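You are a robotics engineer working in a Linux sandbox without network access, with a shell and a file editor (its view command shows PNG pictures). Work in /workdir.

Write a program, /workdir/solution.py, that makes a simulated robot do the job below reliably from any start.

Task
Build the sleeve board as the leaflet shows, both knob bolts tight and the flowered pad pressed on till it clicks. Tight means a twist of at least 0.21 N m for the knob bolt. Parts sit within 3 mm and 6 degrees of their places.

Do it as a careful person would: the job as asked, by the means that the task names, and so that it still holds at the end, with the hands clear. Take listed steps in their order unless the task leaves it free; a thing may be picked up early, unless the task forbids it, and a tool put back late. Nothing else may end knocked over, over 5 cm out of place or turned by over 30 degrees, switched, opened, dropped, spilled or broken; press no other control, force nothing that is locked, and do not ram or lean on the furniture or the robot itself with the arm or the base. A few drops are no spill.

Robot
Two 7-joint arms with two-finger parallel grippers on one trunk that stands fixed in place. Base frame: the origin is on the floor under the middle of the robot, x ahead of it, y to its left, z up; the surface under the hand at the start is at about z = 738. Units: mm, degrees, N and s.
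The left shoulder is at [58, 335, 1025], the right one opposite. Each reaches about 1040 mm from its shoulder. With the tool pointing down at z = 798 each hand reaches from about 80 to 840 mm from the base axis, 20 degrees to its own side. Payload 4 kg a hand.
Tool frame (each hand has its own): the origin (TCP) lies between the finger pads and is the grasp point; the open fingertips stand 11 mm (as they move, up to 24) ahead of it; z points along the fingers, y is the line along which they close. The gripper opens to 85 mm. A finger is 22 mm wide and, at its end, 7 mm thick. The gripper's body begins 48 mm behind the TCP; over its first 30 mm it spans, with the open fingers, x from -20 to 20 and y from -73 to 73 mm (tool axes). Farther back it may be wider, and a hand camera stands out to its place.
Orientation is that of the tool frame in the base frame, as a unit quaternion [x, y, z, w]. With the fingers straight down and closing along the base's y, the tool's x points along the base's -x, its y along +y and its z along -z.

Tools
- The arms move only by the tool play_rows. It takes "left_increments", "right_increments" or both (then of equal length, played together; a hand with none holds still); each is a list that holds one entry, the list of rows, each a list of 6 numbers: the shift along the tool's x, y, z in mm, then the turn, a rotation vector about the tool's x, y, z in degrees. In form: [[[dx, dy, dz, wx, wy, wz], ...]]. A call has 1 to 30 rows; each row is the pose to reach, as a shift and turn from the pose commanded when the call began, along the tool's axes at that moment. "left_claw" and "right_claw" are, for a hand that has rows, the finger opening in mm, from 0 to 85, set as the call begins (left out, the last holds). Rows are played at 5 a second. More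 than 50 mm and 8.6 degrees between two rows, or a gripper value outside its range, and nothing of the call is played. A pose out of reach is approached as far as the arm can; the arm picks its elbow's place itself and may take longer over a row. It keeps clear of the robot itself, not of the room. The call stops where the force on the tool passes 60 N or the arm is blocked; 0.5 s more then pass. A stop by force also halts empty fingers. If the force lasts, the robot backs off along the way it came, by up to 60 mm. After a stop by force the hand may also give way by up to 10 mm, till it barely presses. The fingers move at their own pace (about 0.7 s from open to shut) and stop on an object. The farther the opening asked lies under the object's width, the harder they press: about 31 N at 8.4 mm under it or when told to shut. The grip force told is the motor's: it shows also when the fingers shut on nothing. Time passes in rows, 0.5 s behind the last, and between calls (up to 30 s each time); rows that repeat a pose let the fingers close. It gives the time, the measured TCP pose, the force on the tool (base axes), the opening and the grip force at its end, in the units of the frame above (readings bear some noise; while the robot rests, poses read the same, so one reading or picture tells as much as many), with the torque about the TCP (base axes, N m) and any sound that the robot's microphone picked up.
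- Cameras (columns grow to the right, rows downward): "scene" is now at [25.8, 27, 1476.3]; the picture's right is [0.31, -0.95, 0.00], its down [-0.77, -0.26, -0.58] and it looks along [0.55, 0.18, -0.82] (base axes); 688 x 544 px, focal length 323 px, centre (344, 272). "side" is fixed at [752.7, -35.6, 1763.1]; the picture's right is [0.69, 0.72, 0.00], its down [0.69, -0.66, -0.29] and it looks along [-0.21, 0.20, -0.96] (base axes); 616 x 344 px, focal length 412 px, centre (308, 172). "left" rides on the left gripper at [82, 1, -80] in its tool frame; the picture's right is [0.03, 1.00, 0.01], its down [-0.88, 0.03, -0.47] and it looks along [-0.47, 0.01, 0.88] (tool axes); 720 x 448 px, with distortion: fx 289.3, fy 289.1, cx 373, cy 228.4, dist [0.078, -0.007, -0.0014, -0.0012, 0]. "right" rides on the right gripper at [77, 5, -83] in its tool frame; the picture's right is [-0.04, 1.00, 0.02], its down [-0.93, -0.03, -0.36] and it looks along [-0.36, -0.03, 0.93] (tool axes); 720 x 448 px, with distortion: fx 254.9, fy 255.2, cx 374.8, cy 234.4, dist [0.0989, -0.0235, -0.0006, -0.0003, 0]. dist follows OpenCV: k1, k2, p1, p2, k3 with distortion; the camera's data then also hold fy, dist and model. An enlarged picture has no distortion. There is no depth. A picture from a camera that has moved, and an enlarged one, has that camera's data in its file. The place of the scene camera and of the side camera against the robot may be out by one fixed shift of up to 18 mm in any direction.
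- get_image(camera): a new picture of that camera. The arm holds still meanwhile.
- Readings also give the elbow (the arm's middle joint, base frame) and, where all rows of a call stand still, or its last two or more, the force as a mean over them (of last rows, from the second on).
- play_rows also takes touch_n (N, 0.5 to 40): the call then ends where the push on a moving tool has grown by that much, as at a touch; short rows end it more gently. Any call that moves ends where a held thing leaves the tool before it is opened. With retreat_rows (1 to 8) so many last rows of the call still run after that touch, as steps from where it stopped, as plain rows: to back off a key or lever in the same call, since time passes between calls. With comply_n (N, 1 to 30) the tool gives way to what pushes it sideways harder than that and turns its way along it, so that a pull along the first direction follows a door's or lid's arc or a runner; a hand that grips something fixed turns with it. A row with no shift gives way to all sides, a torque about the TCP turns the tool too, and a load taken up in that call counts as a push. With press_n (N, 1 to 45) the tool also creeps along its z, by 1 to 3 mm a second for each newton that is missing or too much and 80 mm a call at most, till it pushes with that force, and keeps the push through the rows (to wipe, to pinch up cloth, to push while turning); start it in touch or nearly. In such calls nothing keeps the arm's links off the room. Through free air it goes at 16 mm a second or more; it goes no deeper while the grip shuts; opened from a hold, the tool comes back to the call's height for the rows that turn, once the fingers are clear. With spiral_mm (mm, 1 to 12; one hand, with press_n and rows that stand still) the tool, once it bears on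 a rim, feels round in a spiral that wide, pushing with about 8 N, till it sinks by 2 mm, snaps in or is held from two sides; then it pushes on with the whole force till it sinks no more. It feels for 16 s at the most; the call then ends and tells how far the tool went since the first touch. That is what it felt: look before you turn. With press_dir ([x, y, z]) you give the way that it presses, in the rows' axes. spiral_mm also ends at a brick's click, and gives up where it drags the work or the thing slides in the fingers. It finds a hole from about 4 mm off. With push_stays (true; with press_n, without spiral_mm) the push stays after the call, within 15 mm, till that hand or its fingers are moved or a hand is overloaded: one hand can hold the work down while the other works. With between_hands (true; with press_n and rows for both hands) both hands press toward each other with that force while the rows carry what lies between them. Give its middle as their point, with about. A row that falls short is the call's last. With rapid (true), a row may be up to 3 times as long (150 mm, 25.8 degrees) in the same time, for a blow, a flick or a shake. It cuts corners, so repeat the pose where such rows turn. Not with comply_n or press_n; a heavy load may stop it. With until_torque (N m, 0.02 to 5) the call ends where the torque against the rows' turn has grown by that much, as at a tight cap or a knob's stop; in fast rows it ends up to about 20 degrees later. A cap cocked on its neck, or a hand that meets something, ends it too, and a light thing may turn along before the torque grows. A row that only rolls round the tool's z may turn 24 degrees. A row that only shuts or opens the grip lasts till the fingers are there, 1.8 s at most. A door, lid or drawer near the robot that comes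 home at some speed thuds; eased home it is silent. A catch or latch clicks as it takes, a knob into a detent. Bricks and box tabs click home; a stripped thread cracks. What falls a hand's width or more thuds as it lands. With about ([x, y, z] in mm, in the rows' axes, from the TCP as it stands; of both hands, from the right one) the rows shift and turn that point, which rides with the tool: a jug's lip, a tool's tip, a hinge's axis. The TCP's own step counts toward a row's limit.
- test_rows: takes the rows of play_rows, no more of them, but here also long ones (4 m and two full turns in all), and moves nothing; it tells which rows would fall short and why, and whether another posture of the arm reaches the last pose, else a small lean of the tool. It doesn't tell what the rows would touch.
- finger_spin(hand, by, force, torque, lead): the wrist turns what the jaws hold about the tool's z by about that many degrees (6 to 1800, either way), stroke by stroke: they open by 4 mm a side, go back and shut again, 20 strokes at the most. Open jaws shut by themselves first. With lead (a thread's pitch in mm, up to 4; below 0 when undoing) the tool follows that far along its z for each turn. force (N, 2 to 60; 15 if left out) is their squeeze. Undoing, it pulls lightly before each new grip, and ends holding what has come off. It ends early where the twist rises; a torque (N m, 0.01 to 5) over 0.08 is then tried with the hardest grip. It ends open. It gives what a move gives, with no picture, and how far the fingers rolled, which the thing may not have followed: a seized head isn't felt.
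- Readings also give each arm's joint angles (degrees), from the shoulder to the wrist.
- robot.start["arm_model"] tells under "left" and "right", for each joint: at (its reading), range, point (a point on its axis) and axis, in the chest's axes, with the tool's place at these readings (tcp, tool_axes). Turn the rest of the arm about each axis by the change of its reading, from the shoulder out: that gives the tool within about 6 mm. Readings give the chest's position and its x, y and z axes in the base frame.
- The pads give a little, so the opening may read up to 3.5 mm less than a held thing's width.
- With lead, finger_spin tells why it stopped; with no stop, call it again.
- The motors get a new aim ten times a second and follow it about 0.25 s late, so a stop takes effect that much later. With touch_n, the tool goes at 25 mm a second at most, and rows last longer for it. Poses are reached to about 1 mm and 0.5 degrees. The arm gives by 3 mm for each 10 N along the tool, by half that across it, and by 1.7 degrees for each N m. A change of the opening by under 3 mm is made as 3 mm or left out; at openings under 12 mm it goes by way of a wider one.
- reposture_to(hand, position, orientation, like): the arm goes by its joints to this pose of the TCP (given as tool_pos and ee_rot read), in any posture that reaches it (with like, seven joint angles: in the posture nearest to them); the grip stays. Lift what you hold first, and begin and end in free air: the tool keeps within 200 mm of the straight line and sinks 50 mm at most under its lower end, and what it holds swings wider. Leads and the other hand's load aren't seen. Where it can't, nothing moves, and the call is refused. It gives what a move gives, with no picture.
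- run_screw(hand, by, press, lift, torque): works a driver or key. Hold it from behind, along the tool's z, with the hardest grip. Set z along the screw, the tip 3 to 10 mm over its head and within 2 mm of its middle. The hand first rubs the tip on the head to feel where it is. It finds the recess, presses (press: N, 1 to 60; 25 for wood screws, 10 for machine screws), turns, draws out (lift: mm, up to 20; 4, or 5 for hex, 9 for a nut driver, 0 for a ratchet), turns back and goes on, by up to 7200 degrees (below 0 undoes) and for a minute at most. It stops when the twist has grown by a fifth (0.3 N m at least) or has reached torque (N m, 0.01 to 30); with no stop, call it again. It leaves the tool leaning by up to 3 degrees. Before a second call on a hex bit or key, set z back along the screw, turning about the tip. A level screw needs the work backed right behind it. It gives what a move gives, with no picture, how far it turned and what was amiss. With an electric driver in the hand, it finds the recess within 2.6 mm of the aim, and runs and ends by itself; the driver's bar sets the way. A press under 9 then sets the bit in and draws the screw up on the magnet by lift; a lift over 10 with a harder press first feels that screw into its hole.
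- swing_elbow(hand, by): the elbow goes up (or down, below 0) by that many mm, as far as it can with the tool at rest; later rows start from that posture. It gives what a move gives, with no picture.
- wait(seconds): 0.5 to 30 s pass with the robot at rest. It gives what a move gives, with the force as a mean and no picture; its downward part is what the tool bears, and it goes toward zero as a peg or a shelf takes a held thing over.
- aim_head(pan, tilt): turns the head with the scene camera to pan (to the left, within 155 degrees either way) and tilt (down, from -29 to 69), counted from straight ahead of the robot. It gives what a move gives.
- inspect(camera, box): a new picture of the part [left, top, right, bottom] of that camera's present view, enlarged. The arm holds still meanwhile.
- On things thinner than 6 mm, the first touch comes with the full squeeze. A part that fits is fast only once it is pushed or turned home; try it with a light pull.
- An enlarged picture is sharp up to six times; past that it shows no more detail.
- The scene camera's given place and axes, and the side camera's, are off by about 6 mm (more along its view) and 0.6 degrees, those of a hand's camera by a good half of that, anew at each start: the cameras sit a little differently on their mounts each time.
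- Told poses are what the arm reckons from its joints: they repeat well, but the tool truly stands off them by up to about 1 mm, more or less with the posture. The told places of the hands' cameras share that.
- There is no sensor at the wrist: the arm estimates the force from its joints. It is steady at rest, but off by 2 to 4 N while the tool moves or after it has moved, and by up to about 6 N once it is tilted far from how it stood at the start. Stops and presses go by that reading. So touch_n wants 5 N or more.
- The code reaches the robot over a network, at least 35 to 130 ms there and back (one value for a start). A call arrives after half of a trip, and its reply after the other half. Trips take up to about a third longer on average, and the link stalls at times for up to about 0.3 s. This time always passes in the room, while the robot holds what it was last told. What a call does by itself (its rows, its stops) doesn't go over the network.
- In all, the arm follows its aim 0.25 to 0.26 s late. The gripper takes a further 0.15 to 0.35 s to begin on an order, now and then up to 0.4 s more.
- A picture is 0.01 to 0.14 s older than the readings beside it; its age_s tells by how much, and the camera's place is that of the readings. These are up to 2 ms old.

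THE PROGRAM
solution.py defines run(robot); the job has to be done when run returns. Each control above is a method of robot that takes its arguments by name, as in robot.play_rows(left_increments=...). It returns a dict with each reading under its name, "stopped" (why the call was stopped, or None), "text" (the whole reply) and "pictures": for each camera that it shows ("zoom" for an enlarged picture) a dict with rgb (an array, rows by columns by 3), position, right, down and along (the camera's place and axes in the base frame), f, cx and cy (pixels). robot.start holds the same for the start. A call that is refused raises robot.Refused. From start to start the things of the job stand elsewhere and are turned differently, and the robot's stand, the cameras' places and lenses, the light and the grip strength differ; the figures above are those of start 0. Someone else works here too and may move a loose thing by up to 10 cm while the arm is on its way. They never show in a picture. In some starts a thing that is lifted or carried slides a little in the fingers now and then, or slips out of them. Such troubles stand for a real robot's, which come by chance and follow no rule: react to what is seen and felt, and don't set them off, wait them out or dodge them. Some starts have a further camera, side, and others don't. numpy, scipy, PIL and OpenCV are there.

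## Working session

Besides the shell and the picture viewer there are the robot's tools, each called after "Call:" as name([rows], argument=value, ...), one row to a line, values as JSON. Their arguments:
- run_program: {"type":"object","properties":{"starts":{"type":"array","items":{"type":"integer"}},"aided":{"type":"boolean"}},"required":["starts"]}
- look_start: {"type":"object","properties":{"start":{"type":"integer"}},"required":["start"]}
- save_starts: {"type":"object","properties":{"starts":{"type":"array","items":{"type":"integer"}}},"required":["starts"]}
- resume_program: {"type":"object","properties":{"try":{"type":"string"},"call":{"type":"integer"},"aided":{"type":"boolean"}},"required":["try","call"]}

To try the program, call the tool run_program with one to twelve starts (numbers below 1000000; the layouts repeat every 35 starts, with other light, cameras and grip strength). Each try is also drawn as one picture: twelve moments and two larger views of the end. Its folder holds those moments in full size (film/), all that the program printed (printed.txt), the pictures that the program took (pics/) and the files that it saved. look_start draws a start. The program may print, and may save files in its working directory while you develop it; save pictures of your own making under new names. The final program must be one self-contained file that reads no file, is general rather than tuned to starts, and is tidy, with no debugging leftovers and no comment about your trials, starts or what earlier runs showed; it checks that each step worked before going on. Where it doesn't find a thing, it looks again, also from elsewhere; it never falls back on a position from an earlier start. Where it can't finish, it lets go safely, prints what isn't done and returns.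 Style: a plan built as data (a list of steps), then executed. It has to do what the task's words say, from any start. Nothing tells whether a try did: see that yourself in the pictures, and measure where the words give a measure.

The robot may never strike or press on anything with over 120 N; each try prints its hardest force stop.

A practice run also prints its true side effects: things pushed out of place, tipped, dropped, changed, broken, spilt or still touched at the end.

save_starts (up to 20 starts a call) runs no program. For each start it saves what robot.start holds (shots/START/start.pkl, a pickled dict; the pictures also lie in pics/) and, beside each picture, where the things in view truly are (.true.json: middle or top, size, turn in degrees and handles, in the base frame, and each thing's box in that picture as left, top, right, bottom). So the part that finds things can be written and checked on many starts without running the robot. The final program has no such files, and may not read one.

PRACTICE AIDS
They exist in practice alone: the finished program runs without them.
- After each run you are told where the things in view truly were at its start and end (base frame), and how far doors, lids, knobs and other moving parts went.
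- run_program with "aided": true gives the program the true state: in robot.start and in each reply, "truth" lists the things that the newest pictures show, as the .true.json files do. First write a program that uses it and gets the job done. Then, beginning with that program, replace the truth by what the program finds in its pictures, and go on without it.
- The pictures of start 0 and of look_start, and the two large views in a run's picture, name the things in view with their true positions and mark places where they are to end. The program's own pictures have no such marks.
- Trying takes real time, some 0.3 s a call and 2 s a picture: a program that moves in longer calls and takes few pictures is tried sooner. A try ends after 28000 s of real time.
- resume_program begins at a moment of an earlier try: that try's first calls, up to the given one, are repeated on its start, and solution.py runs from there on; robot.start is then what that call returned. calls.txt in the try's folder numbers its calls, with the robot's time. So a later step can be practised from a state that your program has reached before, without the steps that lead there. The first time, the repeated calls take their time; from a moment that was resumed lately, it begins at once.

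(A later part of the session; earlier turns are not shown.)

```bash
cd /workdir; cat src/30_fit.py src/40_robot.py
```

```text
# ---------------------------------------------------------------- fitting models to pictures

TABLE_GUESS = 738.0   # its height, before it is measured
EDGE = 0.02   # change of log colour per pixel from which an edge counts fully
OPPONENTS = np.array([[1 / 3, 1 / 3, 1 / 3], [1, 0, -1], [-0.5, 1, -0.5]])   # brightness, redness, greenness


def told_pose(picture):
    u, _, vt = np.linalg.svd(np.c_[picture["right"], picture["down"], picture["along"]])
    return pose(u @ vt, picture["position"])


def sample(image, pixels):
    """The image at pixels (..., 2), interpolated; zero outside."""
    count = pixels.size // 2
    grid = np.resize(pixels.astype(np.float32), (count // 512 + 1, 512, 2))
    found = cv2.remap(image, grid, None, cv2.INTER_LINEAR).reshape(grid.size // 2, -1)
    return found[:count].reshape(*pixels.shape[:-1], found.shape[1])


def along_loop(loop, step, most):
    """Evenly spaced points on a closed line, and its directions there."""
    sides = np.roll(loop, -1, axis=0) - loop
    run = np.r_[0, np.cumsum(norm(sides))]
    count = int(np.clip(run[-1] / step, 10, most))
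    along = (np.arange(count) + 0.5) * run[-1] / count
    side = np.searchsorted(run, along) - 1
    return np.array([loop[side] + unit(sides[side]) * (along - run[side])[:, None], unit(sides[side])])


class View:
    """A picture without distortion, and the pose of its camera, good to about `slack` mm."""

    def __init__(self, picture, correction, slack, hands):
        self.rgb, self.f = picture["rgb"], picture["f"]
        self.middle = np.array([picture["cx"], picture["cy"]]) - 0.5
        self.size = np.array(self.rgb.shape[1::-1])
        self.told = told_pose(picture)
        self.pose = self.told @ correction
        self.slack, self.hands, self.table_colour = slack, hands, None
        smooth = cv2.GaussianBlur(self.rgb.astype(np.float32), (0, 0), 1.0)
        self.colour = cv2.transform(np.log(smooth + 25), OPPONENTS)
        noise = np.median(np.abs(np.diff(self.colour[::7, :, 0])))
        if noise > 0.0025:
            self.colour = cv2.GaussianBlur(self.colour, (0, 0), min(np.sqrt(noise / 0.002 - 1), 1.2))
        xx = yy = xy = 0
        for channel in range(3):
            dx, dy = (cv2.Sobel(self.colour[..., channel], cv2.CV_32F, *order, scale=1 / 8) for order in ((1, 0), (0, 1)))
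            xx, yy, xy = xx + dx * dx, yy + dy * dy, xy + dx * dy
        self.directions = np.dstack([xx - yy, 2 * xy]) / (xx + yy + EDGE ** 2)[..., None]
        self.grain = float(np.clip(3.5 * np.percentile(norm(self.directions[::7, ::7]), 40), 0.06, 0.25))

    @property
    def eye(self):
        return self.pose[:3, 3]

    def learn_table_colour(self, spots, others=()):
        """Takes the most common colour at these spots for that of the table."""
        spots = spots[self.shows(spots, others)]
        if len(spots) < 10:
            raise Trouble("the table is not in view")
        colours = sample(self.colour, self.project(spots[::len(spots) // 600 + 1]))
        alike = norm((colours[:, None] - colours) * (0.5, 1, 1)) < 0.05
        self.table_colour = colours[alike[alike.sum(1).argmax()]].mean(0)

    def project(self, points):
        local = (points - self.eye) @ self.pose[:3, :3]
        return local[..., :2] / np.maximum(local[..., 2:], 5) * self.f + self.middle

    def pixel_size(self, point):
        return max((point - self.eye) @ self.pose[:3, 2], 60) / self.f

    def shows(self, points, others=()):
        """Which points lie in the picture with no hand or other thing in front of them."""
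        pixels = self.project(points)
        shown = np.all((pixels > 4) & (pixels < self.size - 5), axis=1)
        for thing in (*self.hands, *others):
            if shown.any():
                shown[shown] = ~thing.hides(self.eye, points[shown], -0.6 if thing.kind == "hand" else 0.7)
        return shown

    def contour(self, thing, others=(), spacing=4, most=300):
        """Points on the thing's visible edges, and the edges' directions there."""
        loops = [thing.point(ring) for ring in thing.shape.rings]
        for solid in thing.shape.solids:
            if solid.drawn:
                corners = thing.point(solid.corners)
                hull = cv2.convexHull(self.project(corners).astype(np.float32), returnPoints=False)
                loops.append(corners[hull[:, 0]])
        step = spacing * self.pixel_size(thing.centre)
        points, tangents = np.hstack([along_loop(loop, step, most) for loop in loops])
        shown = self.shows(points, [thing, *(other for other in others if other is not thing)])
        return points[shown], tangents[shown]

    def normals(self, points, tangents):
        along = unit(self.project(points + 0.1 * tangents) - self.project(points))
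        return np.stack([along[..., 1], -along[..., 0]], axis=-1)

    def agreement(self, points, tangents, blur):
        """From -1 to 1 for each point: whether the picture has an edge there that runs its way."""
        field, pixels = self.directions, self.project(points)
        if blur > 1:
            low = np.clip(pixels.reshape(-1, 2).min(0) - 3 * blur, 0, self.size - 9).astype(int)
            high = np.clip(pixels.reshape(-1, 2).max(0) + 3 * blur, low + 9, self.size).astype(int)
            field = cv2.GaussianBlur(field[low[1]:high[1], low[0]:high[0]], (0, 0), blur)
            field, pixels = field * np.float32(np.hypot(1, blur / 2.5)), pixels - low
        nx, ny = np.moveaxis(self.normals(points, tangents), -1, 0)
        seen = sample(field, pixels)
        return np.clip(seen[..., 0] * (nx * nx - ny * ny) + seen[..., 1] * 2 * nx * ny, -1, 1)

    def discount(self, thing, others):
        """Takes the edges of a known thing out of further searches."""
        for pixel in self.project(self.contour(thing, others, 1.5, 900)[0]).round().astype(int):
            cv2.circle(self.directions, pixel.tolist(), 3, (0, 0), -1)

    def nearest_edges(self, points, tangents, reach):
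        """Searches across the contour: the normals, the edges' offsets in pixels, and their weights."""
        pixels, normals = self.project(points), self.normals(points, tangents)
        steps = np.arange(-np.ceil(reach) - 1, np.ceil(reach) + 1.1, 0.5)
        line = np.clip(pixels[:, None] + normals[:, None] * steps[:, None], 0, self.size - 1)
        profile = sample(self.colour, line)
        slope = norm(profile[:, 2:] - profile[:, :-2])
        before, here, after = slope[:, :-2], slope[:, 1:-1], slope[:, 2:]
        steps = steps[2:-2]
        merit = (here >= before) * (here >= after) * np.sqrt(here) * np.exp(-0.7 * (steps / reach) ** 2)
        best = np.arange(len(points)), merit.argmax(1)
        bend = np.minimum(before[best] - 2 * here[best] + after[best], -1e-9)
        offsets = steps[best[1]] + np.clip(0.25 * (before[best] - after[best]) / bend, -0.5, 0.5)
        return normals, offsets, (merit[best] > 0) * np.clip(1.4 * here[best] / EDGE - 0.25, 0, 1)


def match(thing, views, others=()):
    """The share of the thing's visible contour that the pictures bear out."""
    found = []
    for view in views:
        points, tangents = view.contour(thing, others, most=70)
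        if len(points):
            near = max(1.2, thing.shape.softness / view.pixel_size(thing.centre))
            offsets = view.nearest_edges(points, tangents, 2 * near)[1]
            found.extend((np.abs(offsets) < near) & (view.agreement(points, tangents, 0) > view.grain))
    return float(np.mean(found)) if len(found) > 12 else 0.0


def best_pose(thing, views, poses, tolerance, others=()):
    """Sets the thing to that of several nearby poses whose edges agree best with the pictures."""
    poses = np.array(poses)
    moves = poses @ inverse(thing.pose)
    scores = []
    for view in views:
        points, tangents = view.contour(thing, others, 8, 70)
        if len(points) > 5:
            turns = moves[:, :3, :3].transpose(0, 2, 1)
            blur = 0.6 * tolerance / view.pixel_size(thing.centre)
            scores.append(view.agreement(points @ turns + moves[:, None, :3, 3], tangents @ turns, blur).mean(1))
    if not scores:
        return 0.0
    scores = np.mean(scores, axis=0)
    thing.pose = poses[scores.argmax()]
    return float(scores.max())


def search(thing, views, reach, turn, others=(), axes=np.eye(3), pivot=None):
    """A search over shifts along the first two `axes` and turns about the third, coarse to fine."""
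    a, b, c = axes
    while True:
        step = reach / 4
        turn_step = max(np.degrees(step / thing.shape.radius), turn / 6)
        about = thing.centre if pivot is None else pivot
        turns = [turned(thing.pose, c * angle, about) for angle in spread(turn, turn_step)]
        poses = [shifted(T, a * i + b * j) for T in turns for i in spread(reach, step) for j in spread(reach, step)]
        score = best_pose(thing, views, poses, step, others)
        if step < 0.7:
            return score
        reach, turn = 1.5 * step, min(turn, 1.5 * turn_step)


@dataclass
class Body:
    """Things that move as one in a fit, and how freely: along and about `axes`, round `pivot`."""
    things: list
    shift: tuple
    turn: tuple
    axes: np.ndarray = None
    pivot: np.ndarray = None


def fit(bodies, views, others=(), reaches=(1.5, 1.0, 0.6, 0.4, 0.3), scale=0.0, mount=(0.0, 0.0), slack=1.0):
    """Moves the bodies till their contours lie on the pictures' edges.

    Each view may move by `slack` times its own. `scale` frees the size of the things, `mount` the seat
    (mm, degrees) of the one camera that took all the views. `reaches` is how far edges are
    sought in each round.
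    """
    freedom = np.concatenate([np.r_[body.shift, np.radians(body.turn)] for body in bodies]
                             + [slack * view.slack * np.repeat((1, 0.001), 3) for view in views]
                             + [[mount[0]] * 3, [np.radians(mount[1])] * 3, [scale]])
    first_view = 6 * len(bodies)
    others = list({*others, *(thing for body in bodies for thing in body.things)})
    axes = [np.eye(3) if body.axes is None else body.axes for body in bodies]
    total = np.zeros(len(freedom))
    for reach in reaches:
        pivots = [body.things[0].centre if body.pivot is None else body.pivot for body in bodies]
        rows, misses, trust, widths = [], [], [], []
        for (v, view), (b, body) in itertools.product(enumerate(views), enumerate(bodies)):
            for thing in body.things:
                points, tangents = view.contour(thing, others)
                if not len(points):
                    continue
                pixels = max(reach / view.pixel_size(points.mean(0)), 1.5 + reach)
                normals, offsets, weights = view.nearest_edges(points, tangents, pixels)
                local = apply(inverse(view.pose), points)
                slant = (normals * local[:, :2]).sum(1) / local[:, 2]
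                in_camera = np.c_[normals, -slant] * view.f / local[:, 2:]
                pull, lever = in_camera @ view.pose[:3, :3].T, points - pivots[b]
                row = np.zeros((len(points), len(freedom)))
                row[:, 6 * b:6 * b + 6] = np.c_[pull @ axes[b], np.cross(lever, pull) @ axes[b]]
                row[:, -7:] = np.c_[-in_camera, -np.cross(local, in_camera), (pull * lever).sum(1)]
                row[:, first_view + 6 * v:first_view + 6 * v + 6] = row[:, -7:-1]
                rows.append(row * freedom)
                misses.append(offsets)
                trust.append(weights)
                widths.append(np.full(len(points), 0.45 * pixels))
        if not rows:
            return
        rows, misses, trust, widths = map(np.concatenate, (rows, misses, trust, widths))
        step = np.zeros(len(freedom))
        for leniency in (2.0, 1.4, 1.0, 1.0):
            weights = trust / (1 + ((misses - rows @ step) / (leniency * widths)) ** 2) ** 2
            step = np.linalg.solve(rows.T @ (rows * weights[:, None]) + np.eye(len(step)),
                                   rows.T @ (weights * misses) - total)
        total += step
        step = step * freedom
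        for b, body in enumerate(bodies):
            shift, turn = axes[b] @ step[6 * b:6 * b + 3], axes[b] @ np.degrees(step[6 * b + 3:6 * b + 6])
            for thing in body.things:
                growth = step[-1] * (thing.pose[:3, 3] - pivots[b])
                thing.pose = shifted(turned(thing.pose, turn, pivots[b]), shift + growth)
                thing.scale *= 1 + step[-1]
        for v, view in enumerate(views):
            move = step[first_view + 6 * v:first_view + 6 * v + 6] + step[-7:-1]
            view.pose = view.pose @ pose(rot(np.degrees(move[3:])), move[:3])


def register(thing, view, reach, others):
    """A copy of the thing, shifted and sized so that it matches one view."""
    copies = [Thing(thing.kind, thing.shape, shifted(thing.pose, (thing.pose[:3, 3] - thing.centre) * growth * (1, 1, 0)),
                    thing.scale * (1 + growth)) for growth in spread(0.09, 0.03)]
    copy = max(copies, key=lambda copy: search(copy, [view], reach, 3, others))
    fit([Body([copy], (5, 5, 0), (0.4, 0.4, 2))], [view], others, (4, 2.5, 1.5, 1, 0.5), scale=0.03, slack=0)
    return copy
# ---------------------------------------------------------------- the robot

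class Camera:
    def __init__(self, rig, name, arm=None):
        self.rig, self.name, self.arm = rig, name, arm
        self.correction = np.eye(4)
        self.read_seat()

    def read_seat(self):
        picture = self.rig.call("get_image", camera=self.name)["pictures"][self.name]
        self.seat = inverse(self.carrier) @ told_pose(picture)
        self.f, self.middle = picture["f"], np.array([picture["cx"], picture["cy"]])
        self.size = np.array(picture["rgb"].shape[1::-1], float)

    @property
    def carrier(self):
        return self.arm.tool if self.arm else np.eye(4)

    @property
    def pose(self):
        return self.carrier @ self.seat @ self.correction

    def pixels(self, points):
        local = apply(inverse(self.pose), points)
        return local[..., :2] / np.maximum(local[..., 2:], 5) * self.f + self.middle

    def hands(self):
        return [arm.body(with_camera=arm is not self.arm) for arm in self.rig.arms]

    def sees(self, points):
        pixels = self.pixels(points)
        shown = np.all((pixels > 0.03 * self.size) & (pixels < 0.97 * self.size), axis=1)
        for hand in self.hands():
            shown &= ~hand.hides(self.pose[:3, 3], points, 0)
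        return shown.mean() > 0.1

    def enlarge(self, corner, size):
        box = [float(v) for v in (*corner, *(corner + size))]
        return self.rig.call("inspect", camera=self.name, box=box)["pictures"]["zoom"]

    def view(self, picture, distance=600.0):
        return View(picture, self.correction, np.hypot(0.2, (distance / 600) ** 2) if self.arm else 0.7, self.hands())

    def frame(self, points, tiles=(1, 1)):
        """The corner and the tile size of a part of the picture that holds the points."""
        pixels = np.clip(self.pixels(points), 0, self.size)
        share = np.clip((np.ptp(pixels, axis=0) / self.size / tiles).max(), 1 / 6, 1 / max(tiles))
        whole = self.size * share * tiles
        return np.clip((pixels.min(0) + pixels.max(0) - whole) / 2, 0, self.size - whole + 1e-9), self.size * share

    def look(self, points=None, margin=0.0):
        """A view of the points and so much round them; without points, of everything."""
        if points is None:
            return self.view(self.enlarge(np.zeros(2), self.size))
        around = np.vstack([np.atleast_2d(points) + margin * side for side in (X, -X, Y, -Y, Z, -Z)])
        return self.view(self.enlarge(*self.frame(around)), norm(around.mean(0) - self.pose[:3, 3]))

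    def mosaic(self, points, tiles=(3, 2)):
        """One sharp view of a wide area, put together from enlargements of equal exposure."""
        corner, size = self.frame(points, tiles)
        whole = self.enlarge(np.zeros(2), self.size)
        parts = [self.enlarge(corner + size * (i, j), size) for j in range(tiles[1]) for i in range(tiles[0])]
        height, width = parts[0]["rgb"].shape[:2]
        mosaic = {**parts[0], "rgb": np.zeros((height * tiles[1], width * tiles[0], 3), np.uint8)}

        def warped(image, source, target):
            zoom = target["f"] / source["f"]
            shift = [target[c] - 0.5 - zoom * (source[c] - 0.5) for c in ("cx", "cy")]
            return cv2.warpAffine(image, np.c_[np.eye(2) * zoom, shift], target["rgb"].shape[1::-1])

        mosaic["rgb"] = warped(whole["rgb"], whole, mosaic)
        for part in parts:
            model = warped(whole["rgb"], whole, part)
            wanted, given = (cv2.blur(np.float32(image * (model > 0)), (91, 91)) + 1 for image in (model, part["rgb"]))
            tile = np.clip(part["rgb"] * wanted / given + 0.5, 0, 255).astype(np.uint8)
            inside = warped(np.pad(np.full((height - 2, width - 2), 255, np.uint8), 1), part, mosaic) == 255
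            mosaic["rgb"][inside] = warped(tile, part, mosaic)[inside]
        return self.view(mosaic)


class Arm:
    WRIST = 309.6                                # from the wrist's centre to the tool's origin
    UPPER, FORE, REACH = 421.0, 314.5, 728.0
    JOINT_GIVE = np.array([0.5] * 4 + [2.0] * 3) * 1e-6    # radians for each N mm
    TOOL_GIVE = np.diag([0.15, 0.15, 0.3])       # mm for each N, in the tool's axes
    NEUTRAL = np.array([0.0, 25, 0, 90, 0, 65, 0])

    def __init__(self, rig, name):
        self.rig, self.name = rig, name
        self.side = 1 if name == "left" else -1
        model = rig.robot.start["arm_model"][name]
        chest = np.array(rig.state["chest position"])
        self.zero, self.limits = np.array(model["at"]), np.array(model["range"])
        self.points, self.axes = model["point"] + chest, unit(model["axis"])
        self.zero_tool = pose(Rotation.from_matrix(np.transpose(model["tool_axes"])).as_matrix(), model["tcp"] + chest)
        self.shoulder = np.r_[self.points[0, :2], self.points[1, 2]]
        self.camera = Camera(rig, name, self)
        self.held = None
        self.grip = self.taken_at = None         # the held thing in the tool frame; the tool as it took it
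        gaze = -57 * self.side
        self.watch = pose(downward(gaze + 180, swing(-Z, 0.65 * towards(gaze) - Z)), (280, 560 * self.side, 1080))
        self.watch_joints = self.follow(between(self.forward(self.NEUTRAL)[0], self.watch, 40, 8), self.NEUTRAL)

    def read(self, what):
        return np.array(self.rig.state[f"{self.name}_{what}"], float)

    @property
    def tool(self):
        return pose(Rotation.from_quat(self.read("ee_rot")).as_matrix(), self.read("tool_pos"))

    @property
    def joints(self):
        return self.read("joint angles")

    @property
    def force(self):
        return self.read("ft_force")

    @property
    def opening(self):
        return float(np.clip(self.read("opening"), 0, 85))

    def outside(self, opening):
        return hand_points(round(opening), tuple(self.camera.seat[:3, 3].round()))

    def body(self, with_camera=True):
        """The hand and the arm's links, as far as they may stand in a camera's way."""
        boxes = hand_boxes(self.opening, self.camera.seat[:3, 3])[:None if with_camera else -1]
        joints = [-self.WRIST * Z, *apply(inverse(self.tool), [self.read("elbow"), self.shoulder])]
        ball = 62 * unit(box(*[(-1, 0, 1)] * 3))
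        links = [np.vstack([a + ball, b + ball]) for a, b in zip(joints, joints[1:])]
        return Thing("hand", Shape([Solid(corners) for corners in [box(*ranges) for ranges in boxes] + links]), self.tool)

    def forward(self, joints):
        """The tool's pose and the Jacobian at these joint angles."""
        R, p, points, axes = np.eye(3), np.zeros(3), [], []
        for point, axis, angle in zip(self.points, self.axes, joints - self.zero):
            points.append(R @ point + p)
            axes.append(R @ axis)
            R = R @ rot(axis * angle)
            p = points[-1] - R @ point
        tool = pose(R, p) @ self.zero_tool
        return tool, np.c_[np.cross(axes, tool[:3, 3] - points), axes].T

    def follow(self, poses, joints):
        """The joint angles with which the arm would end a way, or None if it cannot go it."""
        joints = joints.copy()
        weight = np.array([1, 1, 1, 300, 300, 300])
        for goal in poses:
            before = joints.copy()
            for _ in range(8):
                tool, jacobian = self.forward(joints)
                miss = np.r_[goal[:3, 3] - tool[:3, 3], np.radians(rotvec(goal @ inverse(tool)))] * weight
                if norm(miss) < 1:
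                    break
                jacobian *= weight[:, None]
                joints += np.degrees(jacobian.T @ np.linalg.solve(jacobian @ jacobian.T + 100 * np.eye(6), miss))
            room = np.minimum(joints - self.limits[:, 0], self.limits[:, 1] - joints)
            room_before = np.minimum(before - self.limits[:, 0], self.limits[:, 1] - before)
            if norm(miss) >= 1 or np.any((room < 5) & (room < room_before - 0.1)) or np.abs(joints - before).max() > 35:
                return None
        return joints

    def to_wrist(self, tools):
        return tools[..., :3, 3] - self.WRIST * tools[..., :3, 2] - self.shoulder

    def strain(self, tools):
        """For each pose: 0 if it is easily reached with the elbow up, 1 at the edge of what can be."""
        span, line = norm(self.to_wrist(tools)), unit(self.to_wrist(tools))
        bend = np.arccos(np.clip((span ** 2 + self.FORE ** 2 - self.UPPER ** 2) / (2 * span * self.FORE), -1, 1))
        forearm = line * np.cos(bend)[:, None] - unit(Z - line * line[:, 2:]) * np.sin(bend)[:, None]
        kink = np.degrees(np.arccos(np.clip((forearm * tools[:, :3, 2]).sum(1), -1, 1)))
        twist = np.abs(wrap(heading(tools[:, :3, 1].T) + 90 - heading(line.T)))
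        before_chest = (290 - span * line[:, 0]) / 130 * (line[:, 1] * self.side < 0)
        strains = np.array([(span - 660) / (self.REACH - 660), (350 - span) / 70, (kink - 92) / 18,
                            (twist - 110) / 50, before_chest])
        return np.where(strains.max(0) > 1, np.inf, (np.maximum(strains, 0) ** 2).sum(0))

    def within_reach(self, tool, reach=REACH, nearest=0):
        """The pose, shifted on its level till the wrist is from `nearest` to `reach` off the shoulder."""
        line = self.to_wrist(tool)
        low, high = np.sqrt(np.maximum(np.square([nearest, reach]) - line[2] ** 2, 0))
        return shifted(tool, (np.clip(norm(line[:2]), low, high) - norm(line[:2])) * unit(line * (1, 1, 0)))

    def give(self):
        """How far the tool yields to a force on it: a matrix of mm for each N."""
        tool, jacobian = self.forward(self.joints)
        return (jacobian[:3] * self.JOINT_GIVE) @ jacobian[:3].T + tool[:3, :3] @ self.TOOL_GIVE @ tool[:3, :3].T

    def play(self, poses, opening=None, **options):
        """Takes the tool through the poses; returns why it was stopped, or None."""
        if opening is not None:
            options[f"{self.name}_claw"] = float(np.clip(opening, 0, 85))
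        for first in range(0, len(poses), 21):
            goals = poses[first:first + 21]
            steps = [inverse(self.tool) @ goal for goal in goals]
            rows = [[float(v) for v in (*step[:3, 3], *rotvec(step))] for step in steps]
            stopped = self.rig.call("play_rows", **{f"{self.name}_increments": [rows]}, **options)["stopped"]
            if self.held:
                self.held.pose = self.tool @ self.grip
                if "left the tool" in (stopped or "") or self.opening < 1:
                    lost, self.held = self.held, None
                    raise Trouble(f"the {lost.kind} slipped out of the fingers")
            if stopped:
                return stopped
            if len(goals) > 5 and apart(self.tool, goals[-1]) > 20:
                raise Trouble(f"the {self.name} arm could not follow its way")
        return None

    def line_to(self, goal, stride=15.0, **options):
        return self.play(between(self.tool, goal, stride, stride / 4), **options)

    def shift(self, by, stride=15.0, **options):
        return self.line_to(shifted(self.tool, by), stride, **options)

    def rise(self, height, stride=10.0):
        way = between(self.tool, shifted(self.tool, Z * height), stride, 8)
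        self.play([self.within_reach(T) for T in way])

    def back_off(self, height):
        """Rises till the load is off and the tool has truly come up by this much."""
        goal = self.tool[2, 3] + height
        for _ in range(6):
            if self.tool[2, 3] < goal:
                self.rise(1.2)

    def centre_on(self, goal, within=0.3, point=(0, 0, 0), tries=7):
        """Trims the place of a point of the tool; the joints move in small steps, so it takes some tries."""
        for attempt in range(tries):
            miss = apply(goal, point) - apply(self.tool, point)
            if norm(miss * (1, 1, 0.5)) < within * (1 + attempt / tries):
                break
            self.shift(0.7 * miss)

    def set_fingers(self, opening):
        self.play([self.tool], opening)

    def reposture(self, goal, like):
        self.rig.call("reposture_to", hand=self.name, position=goal[:3, 3].tolist(), like=like.tolist(),
                      orientation=Rotation.from_matrix(goal[:3, :3]).as_quat().tolist())
        if self.held:
            self.held.pose = self.tool @ self.grip


def between(start, goal, stride, turn, long_way=False):
    """Poses from `start` (left out) to `goal`, on a straight line."""
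    (yaw, lean), (goal_yaw, goal_lean) = yaw_and_lean(start), yaw_and_lean(goal)
    sweep = wrap(goal_yaw - yaw)
    sweep -= 360 * np.sign(sweep) * long_way
    way = goal[:3, 3] - start[:3, 3]
    count = int(max(norm(way) / stride, (abs(sweep) + norm(goal_lean - lean)) / turn)) + 1
    return [pose(downward(yaw + sweep * t, lean + (goal_lean - lean) * t), start[:3, 3] + way * t)
            for t in np.arange(1, count + 1) / count]


class Rig:
    """The robot with its latest readings."""

    def __init__(self, robot):
        self.robot, self.state, self.sounds = robot, robot.start, []
        self.left, self.right = self.arms = Arm(self, "left"), Arm(self, "right")
        self.head = Camera(self, "scene")
        self.gazes = itertools.cycle(((4, 55), (16, 51), (-9, 58)))

    def call(self, control, **arguments):
        try:
            reply = getattr(self.robot, control)(**arguments)
        except self.robot.Refused as refusal:
            raise Trouble(f"{control} was refused: {refusal}") from refusal
        if "left_tool_pos" in reply:
            self.state = reply
        if reply.get("heard"):
            self.sounds.append(str(reply["heard"]))
        return reply

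    def other(self, arm):
        return self.right if arm is self.left else self.left

    def nearest(self, point):
        return min(self.arms, key=lambda arm: norm(point - arm.shoulder))

    def face_table(self):
        """Turns the head to the table, a little differently each time."""
        pan, tilt = next(self.gazes)
        self.call("aim_head", pan=pan, tilt=tilt)
        self.head.read_seat()
```

```bash
cd /workdir; cat src/50_bench.py src/60_grasp.py
```

```text
# ---------------------------------------------------------------- what is where, and ways between

class Bench:
    """The table and the things on it, as far as they are known."""

    def __init__(self, rig):
        self.rig = rig
        self.level, self.scale = TABLE_GUESS, 0.96     # first guesses; both are measured
        self.edges = None                        # of the table top, as lines
        self.things = []
        self.plank = None
        self.seated = {}                         # the parts that sit on the plank, by their seats
        self.grasps_tried = []                   # tool poses; a second try should differ from them
        self.mistaken = []                       # places where a thing was believed to be, and was not

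    @property
    def built(self):
        return [self.plank, *self.seated.values()] if self.plank else []

    def loose(self, *kinds):
        return [thing for thing in self.things if thing.kind in kinds and thing not in self.built]

    def besides(self, *things):
        return [other for other in self.things if other not in things]

    @property
    def deck(self):
        """The uppermost of the parts that carry others."""
        return [part for part in self.built if part.kind in ("plank", "riser", "board")][-1]

    def on_work(self, x, z):
        """A pose on the middle line of the work, at a nominal height over the table."""
        return flat(*self.deck.point(X * x)[:2], self.level + z * self.scale, heading(self.deck.pose[:3, 0]))

    def move_work(self, part, to):
        """Takes note that the work has moved as a whole, this part of it to that pose."""
        move = to @ inverse(part.pose)
        for member in self.built:
            member.pose = move @ member.pose

    def inland(self, points):
        """How far each point is from the table's edge, negative beyond it."""
        return -(points[..., :2] @ self.edges[:, :2].T + self.edges[:, 2]).max(-1)

    def room(self, points, margins=0.0, but=(), table=True):
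        """The least distance of the points from the table and from the things, up to 60 mm."""
        margins = np.broadcast_to(margins, len(points))
        least = min(60.0, (points[:, 2] - self.level - margins).min()) if table else 60.0
        for thing in self.things:
            near = norm(points - thing.centre) < thing.shape.radius + least + margins
            if thing not in but and near.any():
                least = min(least, (thing.distance(points[near]) - margins[near]).min())
        return least

    def hand_room(self, arm, tool, opening, but=()):
        points, margins = arm.outside(opening)
        return self.room(apply(tool, points), margins, but)

    def room_on_way(self, arm, tool, opening, other_arm):
        room = self.hand_room(arm, tool, opening, [arm.held])
        room = min(room, other_arm.distance(apply(tool, arm.outside(opening)[0][::7])).min())
        if arm.held:
            room = min(room, self.room(arm.held.at(tool @ arm.grip).point(arm.held.shape.cloud[::3]), but=[arm.held]))
        return room

    def ways(self, arm, goal):
        """Ways to the goal, the low ones first: straight, then up, across and down."""
        start = arm.tool
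        stride, turn = (24, 6) if arm.held else (42, 8)
        spans = norm(arm.to_wrist(np.array([start, goal])))
        for nearer, long_way, height in itertools.product((0, 130), (False, True), (0, 110, 150, 200, 260, 340)):
            stops = [start, *(shifted(T, Z * max(self.level + height - T[2, 3], 0) - X * nearer * (T[0, 3] > 480))
                              for T in (start, goal)), goal]
            way = [T for i in range(3) for T in between(stops[i], stops[i + 1], stride, turn, long_way and i == 1)]
            way = [arm.within_reach(T, max(715, *spans), min(340, *spans)) for T in way]
            yield [T for a, b in zip([start, *way], way) for T in between(a, b, 46, 8.3)]

    def way_to(self, arm, goal, opening):
        """The first way that has ample room away from its ends, else the roomiest that is free."""
        other_arm, ends = self.rig.other(arm).body(), np.array([arm.tool[:3, 3], goal[:3, 3]])
        at_ends = min(25, *(self.room_on_way(arm, T, opening, other_arm) - 2 for T in (arm.tool, goal)))
        best, least_lack = None, np.inf
        for way in self.ways(arm, goal):
            rooms = np.array([self.room_on_way(arm, T, opening, other_arm) for T in way])
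            ample = [min(25 if arm.held else 45, at_ends + 0.15 * norm(ends - T[:3, 3]).min()) for T in way]
            lack = (ample - rooms).max()
            if lack < least_lack - 2 and rooms.min() > min(at_ends, 8) and arm.follow(way, arm.joints) is not None:
                best, least_lack = way, lack
            if least_lack < 2:
                break
        return best

    def travel(self, arm, goal, opening=None):
        widest = max(arm.opening, opening or 0)
        way = self.way_to(arm, goal, widest)
        if not way:
            self.rest(arm, anew=True)
            way = self.way_to(arm, goal, widest)
        if not way:
            raise Trouble(f"the {arm.name} arm finds no free way")
        if arm.play(way, opening):
            raise Trouble(f"the {arm.name} arm was stopped on its way")

    def rest(self, arm, anew=False):
        """Takes the hand to the side, from where its camera overlooks the table."""
        if apart(arm.tool, arm.watch) > 10:
            way = self.way_to(arm, arm.watch, arm.opening)
            if way:
                arm.play(way)
            else:
                arm.rise(max(arm.watch[2, 3] - arm.tool[2, 3], 0), 25)
        if apart(arm.tool, arm.watch) > 30 or np.abs(arm.joints - arm.watch_joints).max() > (8 if anew else 25):
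            arm.reposture(arm.watch, arm.watch_joints)


# ---------------------------------------------------------------- choosing a hand and a grasp

@dataclass
class Grasp:
    tool: np.ndarray       # where the tool takes the thing
    grip: np.ndarray       # the thing's pose in the tool frame
    width: float
    cost: float


@dataclass
class Transfer:
    arm: Arm
    grasp: Grasp
    opening: float         # of the fingers as they come down
    goal: np.ndarray       # the thing's pose where it is let go
    cost: float


def pinch(point, yaw, pitch, roll, sink, width):
    """The tool pose whose pads close on `point` and reach `sink` below it."""
    cos, sin = np.cos(np.radians(pitch)), max(abs(np.sin(np.radians(pitch))), 1e-6)
    chord = min(22 / cos, sink / (sin * cos))
    ahead = 1 if pitch >= 0 else -1
    lowest = np.array([-ahead * (chord / 2 - sink * sin / cos), 0, sink])
    R = rot(Y * pitch)
    return pose(downward(yaw) @ rot(X * roll), point) @ pose(R, lowest - R @ (-11 * ahead, 0, fingertip(width)))


def grasps(thing, makeshift=False):
    """The ways to take a thing as it lies, each with a cost for how unsure it is.

    Makeshift grasps are good enough to move the thing on the table, not to fit it.
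    """
    def grasp(held, local, yaw, pitch, sink, width, cost, roll=0):
        """Yaw and pitch count in the thing's frame; for a lying rod, from its heading."""
        frame = held.pose
        if held.kind in ("dowel", "bolt") and held.lies:
            frame = flat(0, 0, 0, heading(-held.pose[:3, 2]))
        point = apply(inverse(frame), held.point(local))
        tool = frame @ pinch(point, yaw, pitch, roll, sink * thing.scale, width * thing.scale)
        return Grasp(tool, inverse(tool) @ held.pose, width * thing.scale, cost)

    all_round = range(0, 360, 15)
    if thing.kind == "washer":
        for yaw, pitch in itertools.product(all_round, spread(30, 7.5)):
            yield grasp(thing, (0, 0, 1.5), yaw, pitch, 4 + min(abs(pitch) / 7, 3), 24, abs(pitch) / 15)
        for yaw in all_round:
            yield grasp(thing, (0, 0, 1.5), yaw, 0, 2.2, 24, 1)
    elif thing.kind == "dowel" and not thing.lies:
        for yaw, pitch in itertools.product(all_round, spread(45, 15)):
            yield grasp(thing, (0, 0, 30), yaw, pitch, 12, 12, (pitch / 40) ** 2)
    elif thing.kind == "dowel":
        upended = thing.at(thing.pose @ pose(rot(X * 180), Z * DOWEL_H * thing.scale))
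        for held, pitch, z, sink in itertools.product((thing, upended), spread(60, 15), (28, 33), (4.7, 8)):
            cost = (pitch / 60) ** 2 + ((held.tilt - pitch) / 60) ** 2 + (z - 28) / 20 + (8 - sink) / 10
            yield grasp(held, (0, 0, z), 0, pitch, sink, 12, cost)
            yield grasp(held, (0, 0, z), 180, -pitch, sink, 12, cost + 0.5)
        for pitch, off, way in itertools.product(spread(45, 15), spread(8, 8), (1, -1) if makeshift else ()):
            beside = thing.local(thing.centre + off * unit(np.cross(Z, thing.pose[:3, 2])))
            cost = 1 + abs(off) / 8 + (pitch / 60) ** 2
            yield grasp(thing, beside, 90 * way, pitch, 4, DOWEL_H, cost, way * (thing.tilt - 90))
    elif thing.kind == "bolt" and not thing.lies:
        for yaw, pitch in itertools.product(all_round, (-45, -30)):
            yield grasp(thing, KNOB, yaw, pitch, 11, 29, 0)
    elif thing.kind == "bolt" and thing.tilt > 140:     # on its knob; if upright, it may be laid down to any side
        for yaw, pitch in itertools.product(all_round if thing.tilt > 172 else [0], (35, 45, 55, 65)):
            held = thing.at(turned(thing.pose, Z * yaw, thing.point(Z * 25)))
            yield grasp(held, Z * 25, 0, pitch, 8, 5.7, ((pitch - 45) / 30) ** 2)
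    elif thing.kind == "bolt":
        pitches = range(70, round(thing.tilt) - 146 if makeshift else -1, -10)     # the hand stays off the shaft
        for pitch, sink, off in itertools.product(pitches, (11, 7), (0, 5)):
            cost = (pitch / 80 if makeshift else (pitch - 45) / 25) ** 2 + (11 - sink) / 8 + off / 8
            yield grasp(thing, KNOB - Z * off, 0, pitch, sink, 29, cost)
            yield grasp(thing, KNOB - Z * off, 180, -pitch, sink, 29, cost + (0.2 if makeshift else 3))
        crown = thing.local(thing.point(KNOB) + Z * 9)
        for pitch, way in itertools.product(spread(60, 15), (1, -1) if makeshift else ()):
            yield grasp(thing, crown, 90 * way, pitch, 3.5, KNOB_H, 0.8 + (pitch / 80) ** 2, way * (thing.tilt - 90))
            for z in (66, 40, 15) if -50 < pitch < 20 and abs(thing.tilt - 90) < 40 else ():
                cost = 1 + (pitch / 80) ** 2 + (66 - z) / 40
                yield grasp(thing, Z * z, 90 - 90 * way, way * pitch, 2.4 + z / 40, 5.7, cost)
    elif thing.kind == "riser" and abs(thing.pose[2, 1]) > 0.7:     # on its side
        up = np.sign(thing.pose[2, 1])
        for way, pitch, off in itertools.product((1, -1), (-55, -45, -35, 35, 45, 55), spread(30, 30)):
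            local = 67 + off, 8 * up, RISER_H / 2
            yield grasp(thing, local, 90 - 90 * way, pitch, 13, RISER_H - 0.8, abs(off) / 60, -90 * up * way)
    else:
        middle, z, sink, width, taper = {"riser": (67, 48, 13, 43.6, 0), "board": (133, 10, 8, 60.7, 0.094),
                                         "pad": (200, 9, 7, 53.7, 0.095)}[thing.kind]
        offs = spread(30, 15) + [-90, -60, 60, 85, 105] * (makeshift and thing.kind == "pad")
        for yaw, pitch, off, roll in itertools.product((0, 180), spread(45, 15), offs, spread(8, 4)):
            cost = (pitch / 40) ** 2 + min((off / 25) ** 2, 1.2 + abs(off) / 80) + abs(roll) / 3
            yield grasp(thing, (middle + off, 0, z), yaw, pitch, sink - 0.55 * abs(roll), width - taper * off, cost, roll)
        if makeshift and thing.kind == "board":
            for yaw, pitch in itertools.product(all_round, (15, 30, 45)):
                yield grasp(thing, (STUDS[0], 0, BOARD_H + 3), yaw, pitch, 2.2, 7.5, 3 + (pitch / 40) ** 2)


def spun(goal, thing_pose, tilt=0.0, turns=range(0, 360, 15)):
    """The thing on the goal's origin with its axis at this tilt, in these turns about the vertical."""
    axis = thing_pose[:3, 2]
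    wanted = Z * np.cos(np.radians(tilt)) + towards(heading(axis)) * np.sin(np.radians(tilt))
    R = rot(swing(axis, wanted)) @ thing_pose[:3, :3]
    return [pose(rot(Z * yaw) @ R, goal[:3, 3]) for yaw in turns]


def laid_level(thing, ground, most_turn=180):
    """The thing as it would rest on level ground of that height, or as near to that as a turn brings it."""
    tilt = max({"bolt": LYING_BOLT, "dowel": 90}.get(thing.kind, 0) * thing.lies, thing.tilt - most_turn)
    level = thing.at(spun(thing.pose, thing.pose, tilt, [0])[0])
    if thing.kind == "riser" and thing.tilt > 45:     # once toppled, it gets upright by way of standing on end
        length = thing.pose[:3, 0]
        level.pose = turned(thing.pose, swing(length, Z if length[2] > -0.3 else -Z), thing.centre)
    level.pose[:3, 3] += thing.centre - level.centre
    level.pose[2, 3] += ground - level.point(thing.shape.cloud)[:, 2].min()
    return level


def best_transfer(bench, thing, goals, makeshift=False):
    """The surest way for one hand to take the thing to one of goals(its pose), or None."""
    def crowding(room):
        return np.inf if room < 0.8 else max(0.0, 1 - room / 5) ** 2

    def picking(arm, grasp):
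        tool = shifted(grasp.tool, Z * 2.5 * (thing.kind == "washer"))
        shut = min(bench.hand_room(arm, shifted(tool, Z * z), grasp.width, [thing]) for z in (0, 30, 60))
        options = [(crowding(min(shut, bench.hand_room(arm, tool, grasp.width + gap, [thing]))) + extra,
                    grasp.width + gap) for gap, extra in ((18, 0), (12, 0.15), (7, 0.5)) if shut > 0]
        return min(options, default=(np.inf, 0))

    rooms = {}

    def placing(arm, tool, width):
        key = arm.name, round(width), (tool * (20, 20, 20, 0.5)).round().astype(int).tobytes()
        if key not in rooms:
            raised = shifted(tool, Z * 4)
            rooms[key] = min(bench.hand_room(arm, raised, width + gap, [thing]) for gap in (0, 14))
        return crowding(rooms[key])

    choices = list(grasps(thing, makeshift))
    tools = np.array([grasp.tool for grasp in choices])
    for tried in bench.grasps_tried:
        for i in np.flatnonzero(norm((tools - tried)[:, :3, 3]) < 25):
            choices[i].cost += max(0, 1 - apart(tools[i], tried) / 60)
    ranked = [(strain + grasp.cost + 0.1 * norm(grasp.tool[:3, 0] - arm.tool[:3, 0]), arm, grasp)
              for arm in bench.rig.arms for grasp, strain in zip(choices, arm.strain(tools))]
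    best = Transfer(None, None, 0, None, np.inf)
    for cost, arm, grasp in sorted(ranked, key=lambda entry: entry[0]):
        if cost >= best.cost:
            break
        ends = np.array(goals(grasp.tool @ grasp.grip))
        end_tools = ends @ inverse(grasp.grip)
        strains = np.maximum(arm.strain(end_tools), arm.strain(pose(p=Z * 30) @ end_tools))
        if cost + strains.min() >= best.cost:
            continue
        crowded, opening = picking(arm, grasp)
        for i in strains.argsort():
            total = cost + crowded + strains[i]
            if total < best.cost:
                total += placing(arm, end_tools[i], grasp.width)
                total += 0.05 * norm(end_tools[i, :3, 0] - grasp.tool[:3, 0])
            if total < best.cost:
                best = Transfer(arm, grasp, opening, ends[i], total)
    return best if best.arm else None


def stopover(bench, thing, goals, limit=np.inf):
    """Goals on the bare table from which the thing gets to its place at a cost under `limit`, or None."""
    def laid(thing_pose, most_turn=65):
        """The thing set down on the origin, heading along x."""
        level = laid_level(thing.at(thing_pose), 0.5, most_turn)
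        return flat(0, 0, 0, -heading(level.pose[:3, 2 * level.lies])) @ shifted(level.pose, -level.centre * (1, 1, 0))

    spots = box(range(280, 800, 30), range(-450, 600, 30), [bench.level])
    spots = spots[[bench.inland(spot) > 45 and bench.room(spot[None] + Z * 17, but=[thing]) > 16 for spot in spots]]
    turns = np.array([flat(0, 0, 0, yaw) for yaw in range(0, 360, 15)])
    places = (np.array([pose(p=spot) for spot in spots])[:, None] @ turns).reshape(-1, 4, 4)
    poses = places @ laid(thing.pose, 180)
    costs = 0.5 * np.maximum(0, 1 - np.repeat(bench.inland(spots), len(turns)) / 100)
    onward, hither = [np.full(len(poses), np.inf)], [np.full(len(poses), np.inf)]
    for arm in bench.rig.arms:
        for grasp in grasps(thing.at(poses[0])):
            if grasp.cost < 1.5:
                end = arm.strain(np.array(goals(grasp.tool @ grasp.grip)) @ inverse(grasp.grip)).min()
                onward.append(grasp.cost + end + arm.strain(poses @ inverse(grasp.grip)))
        usable = [(grasp.cost + arm.strain(grasp.tool[None])[0], grasp) for grasp in grasps(thing, True)]
        for cost, grasp in sorted(usable, key=lambda entry: entry[0])[:40]:
            hither.append(cost + arm.strain(places @ (laid(grasp.tool @ grasp.grip) @ inverse(grasp.grip))))
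    costs += np.min(onward, axis=0) + np.min(hither, axis=0) + norm(poses[:, :3, 3] - thing.pose[:3, 3]) / 2000
    start, best, trials = thing.pose, (np.inf, None), 0
    for i in costs.argsort()[:np.isfinite(costs).sum()]:
        points = thing.at(poses[i]).point(thing.shape.cloud[::5])
        if costs[i] + 0.8 > best[0] or trials > 40:
            break
        if bench.inland(points).min() < 15 or bench.room(points, but=[thing], table=False) < 18:
            continue

        def there(thing_pose, i=i):
            goal = places[i] @ laid(thing_pose)
            return spun(goal, thing_pose) if thing.shape.is_round and not thing.lies else [goal]

        trials += 1
        first = best_transfer(bench, thing, there, True)
        thing.pose = poses[i]
        second = first and best_transfer(bench, thing, goals)
        thing.pose = start
        if second and second.cost < limit and first.cost + second.cost < best[0]:
            best = first.cost + second.cost, there
    return best[1]
```

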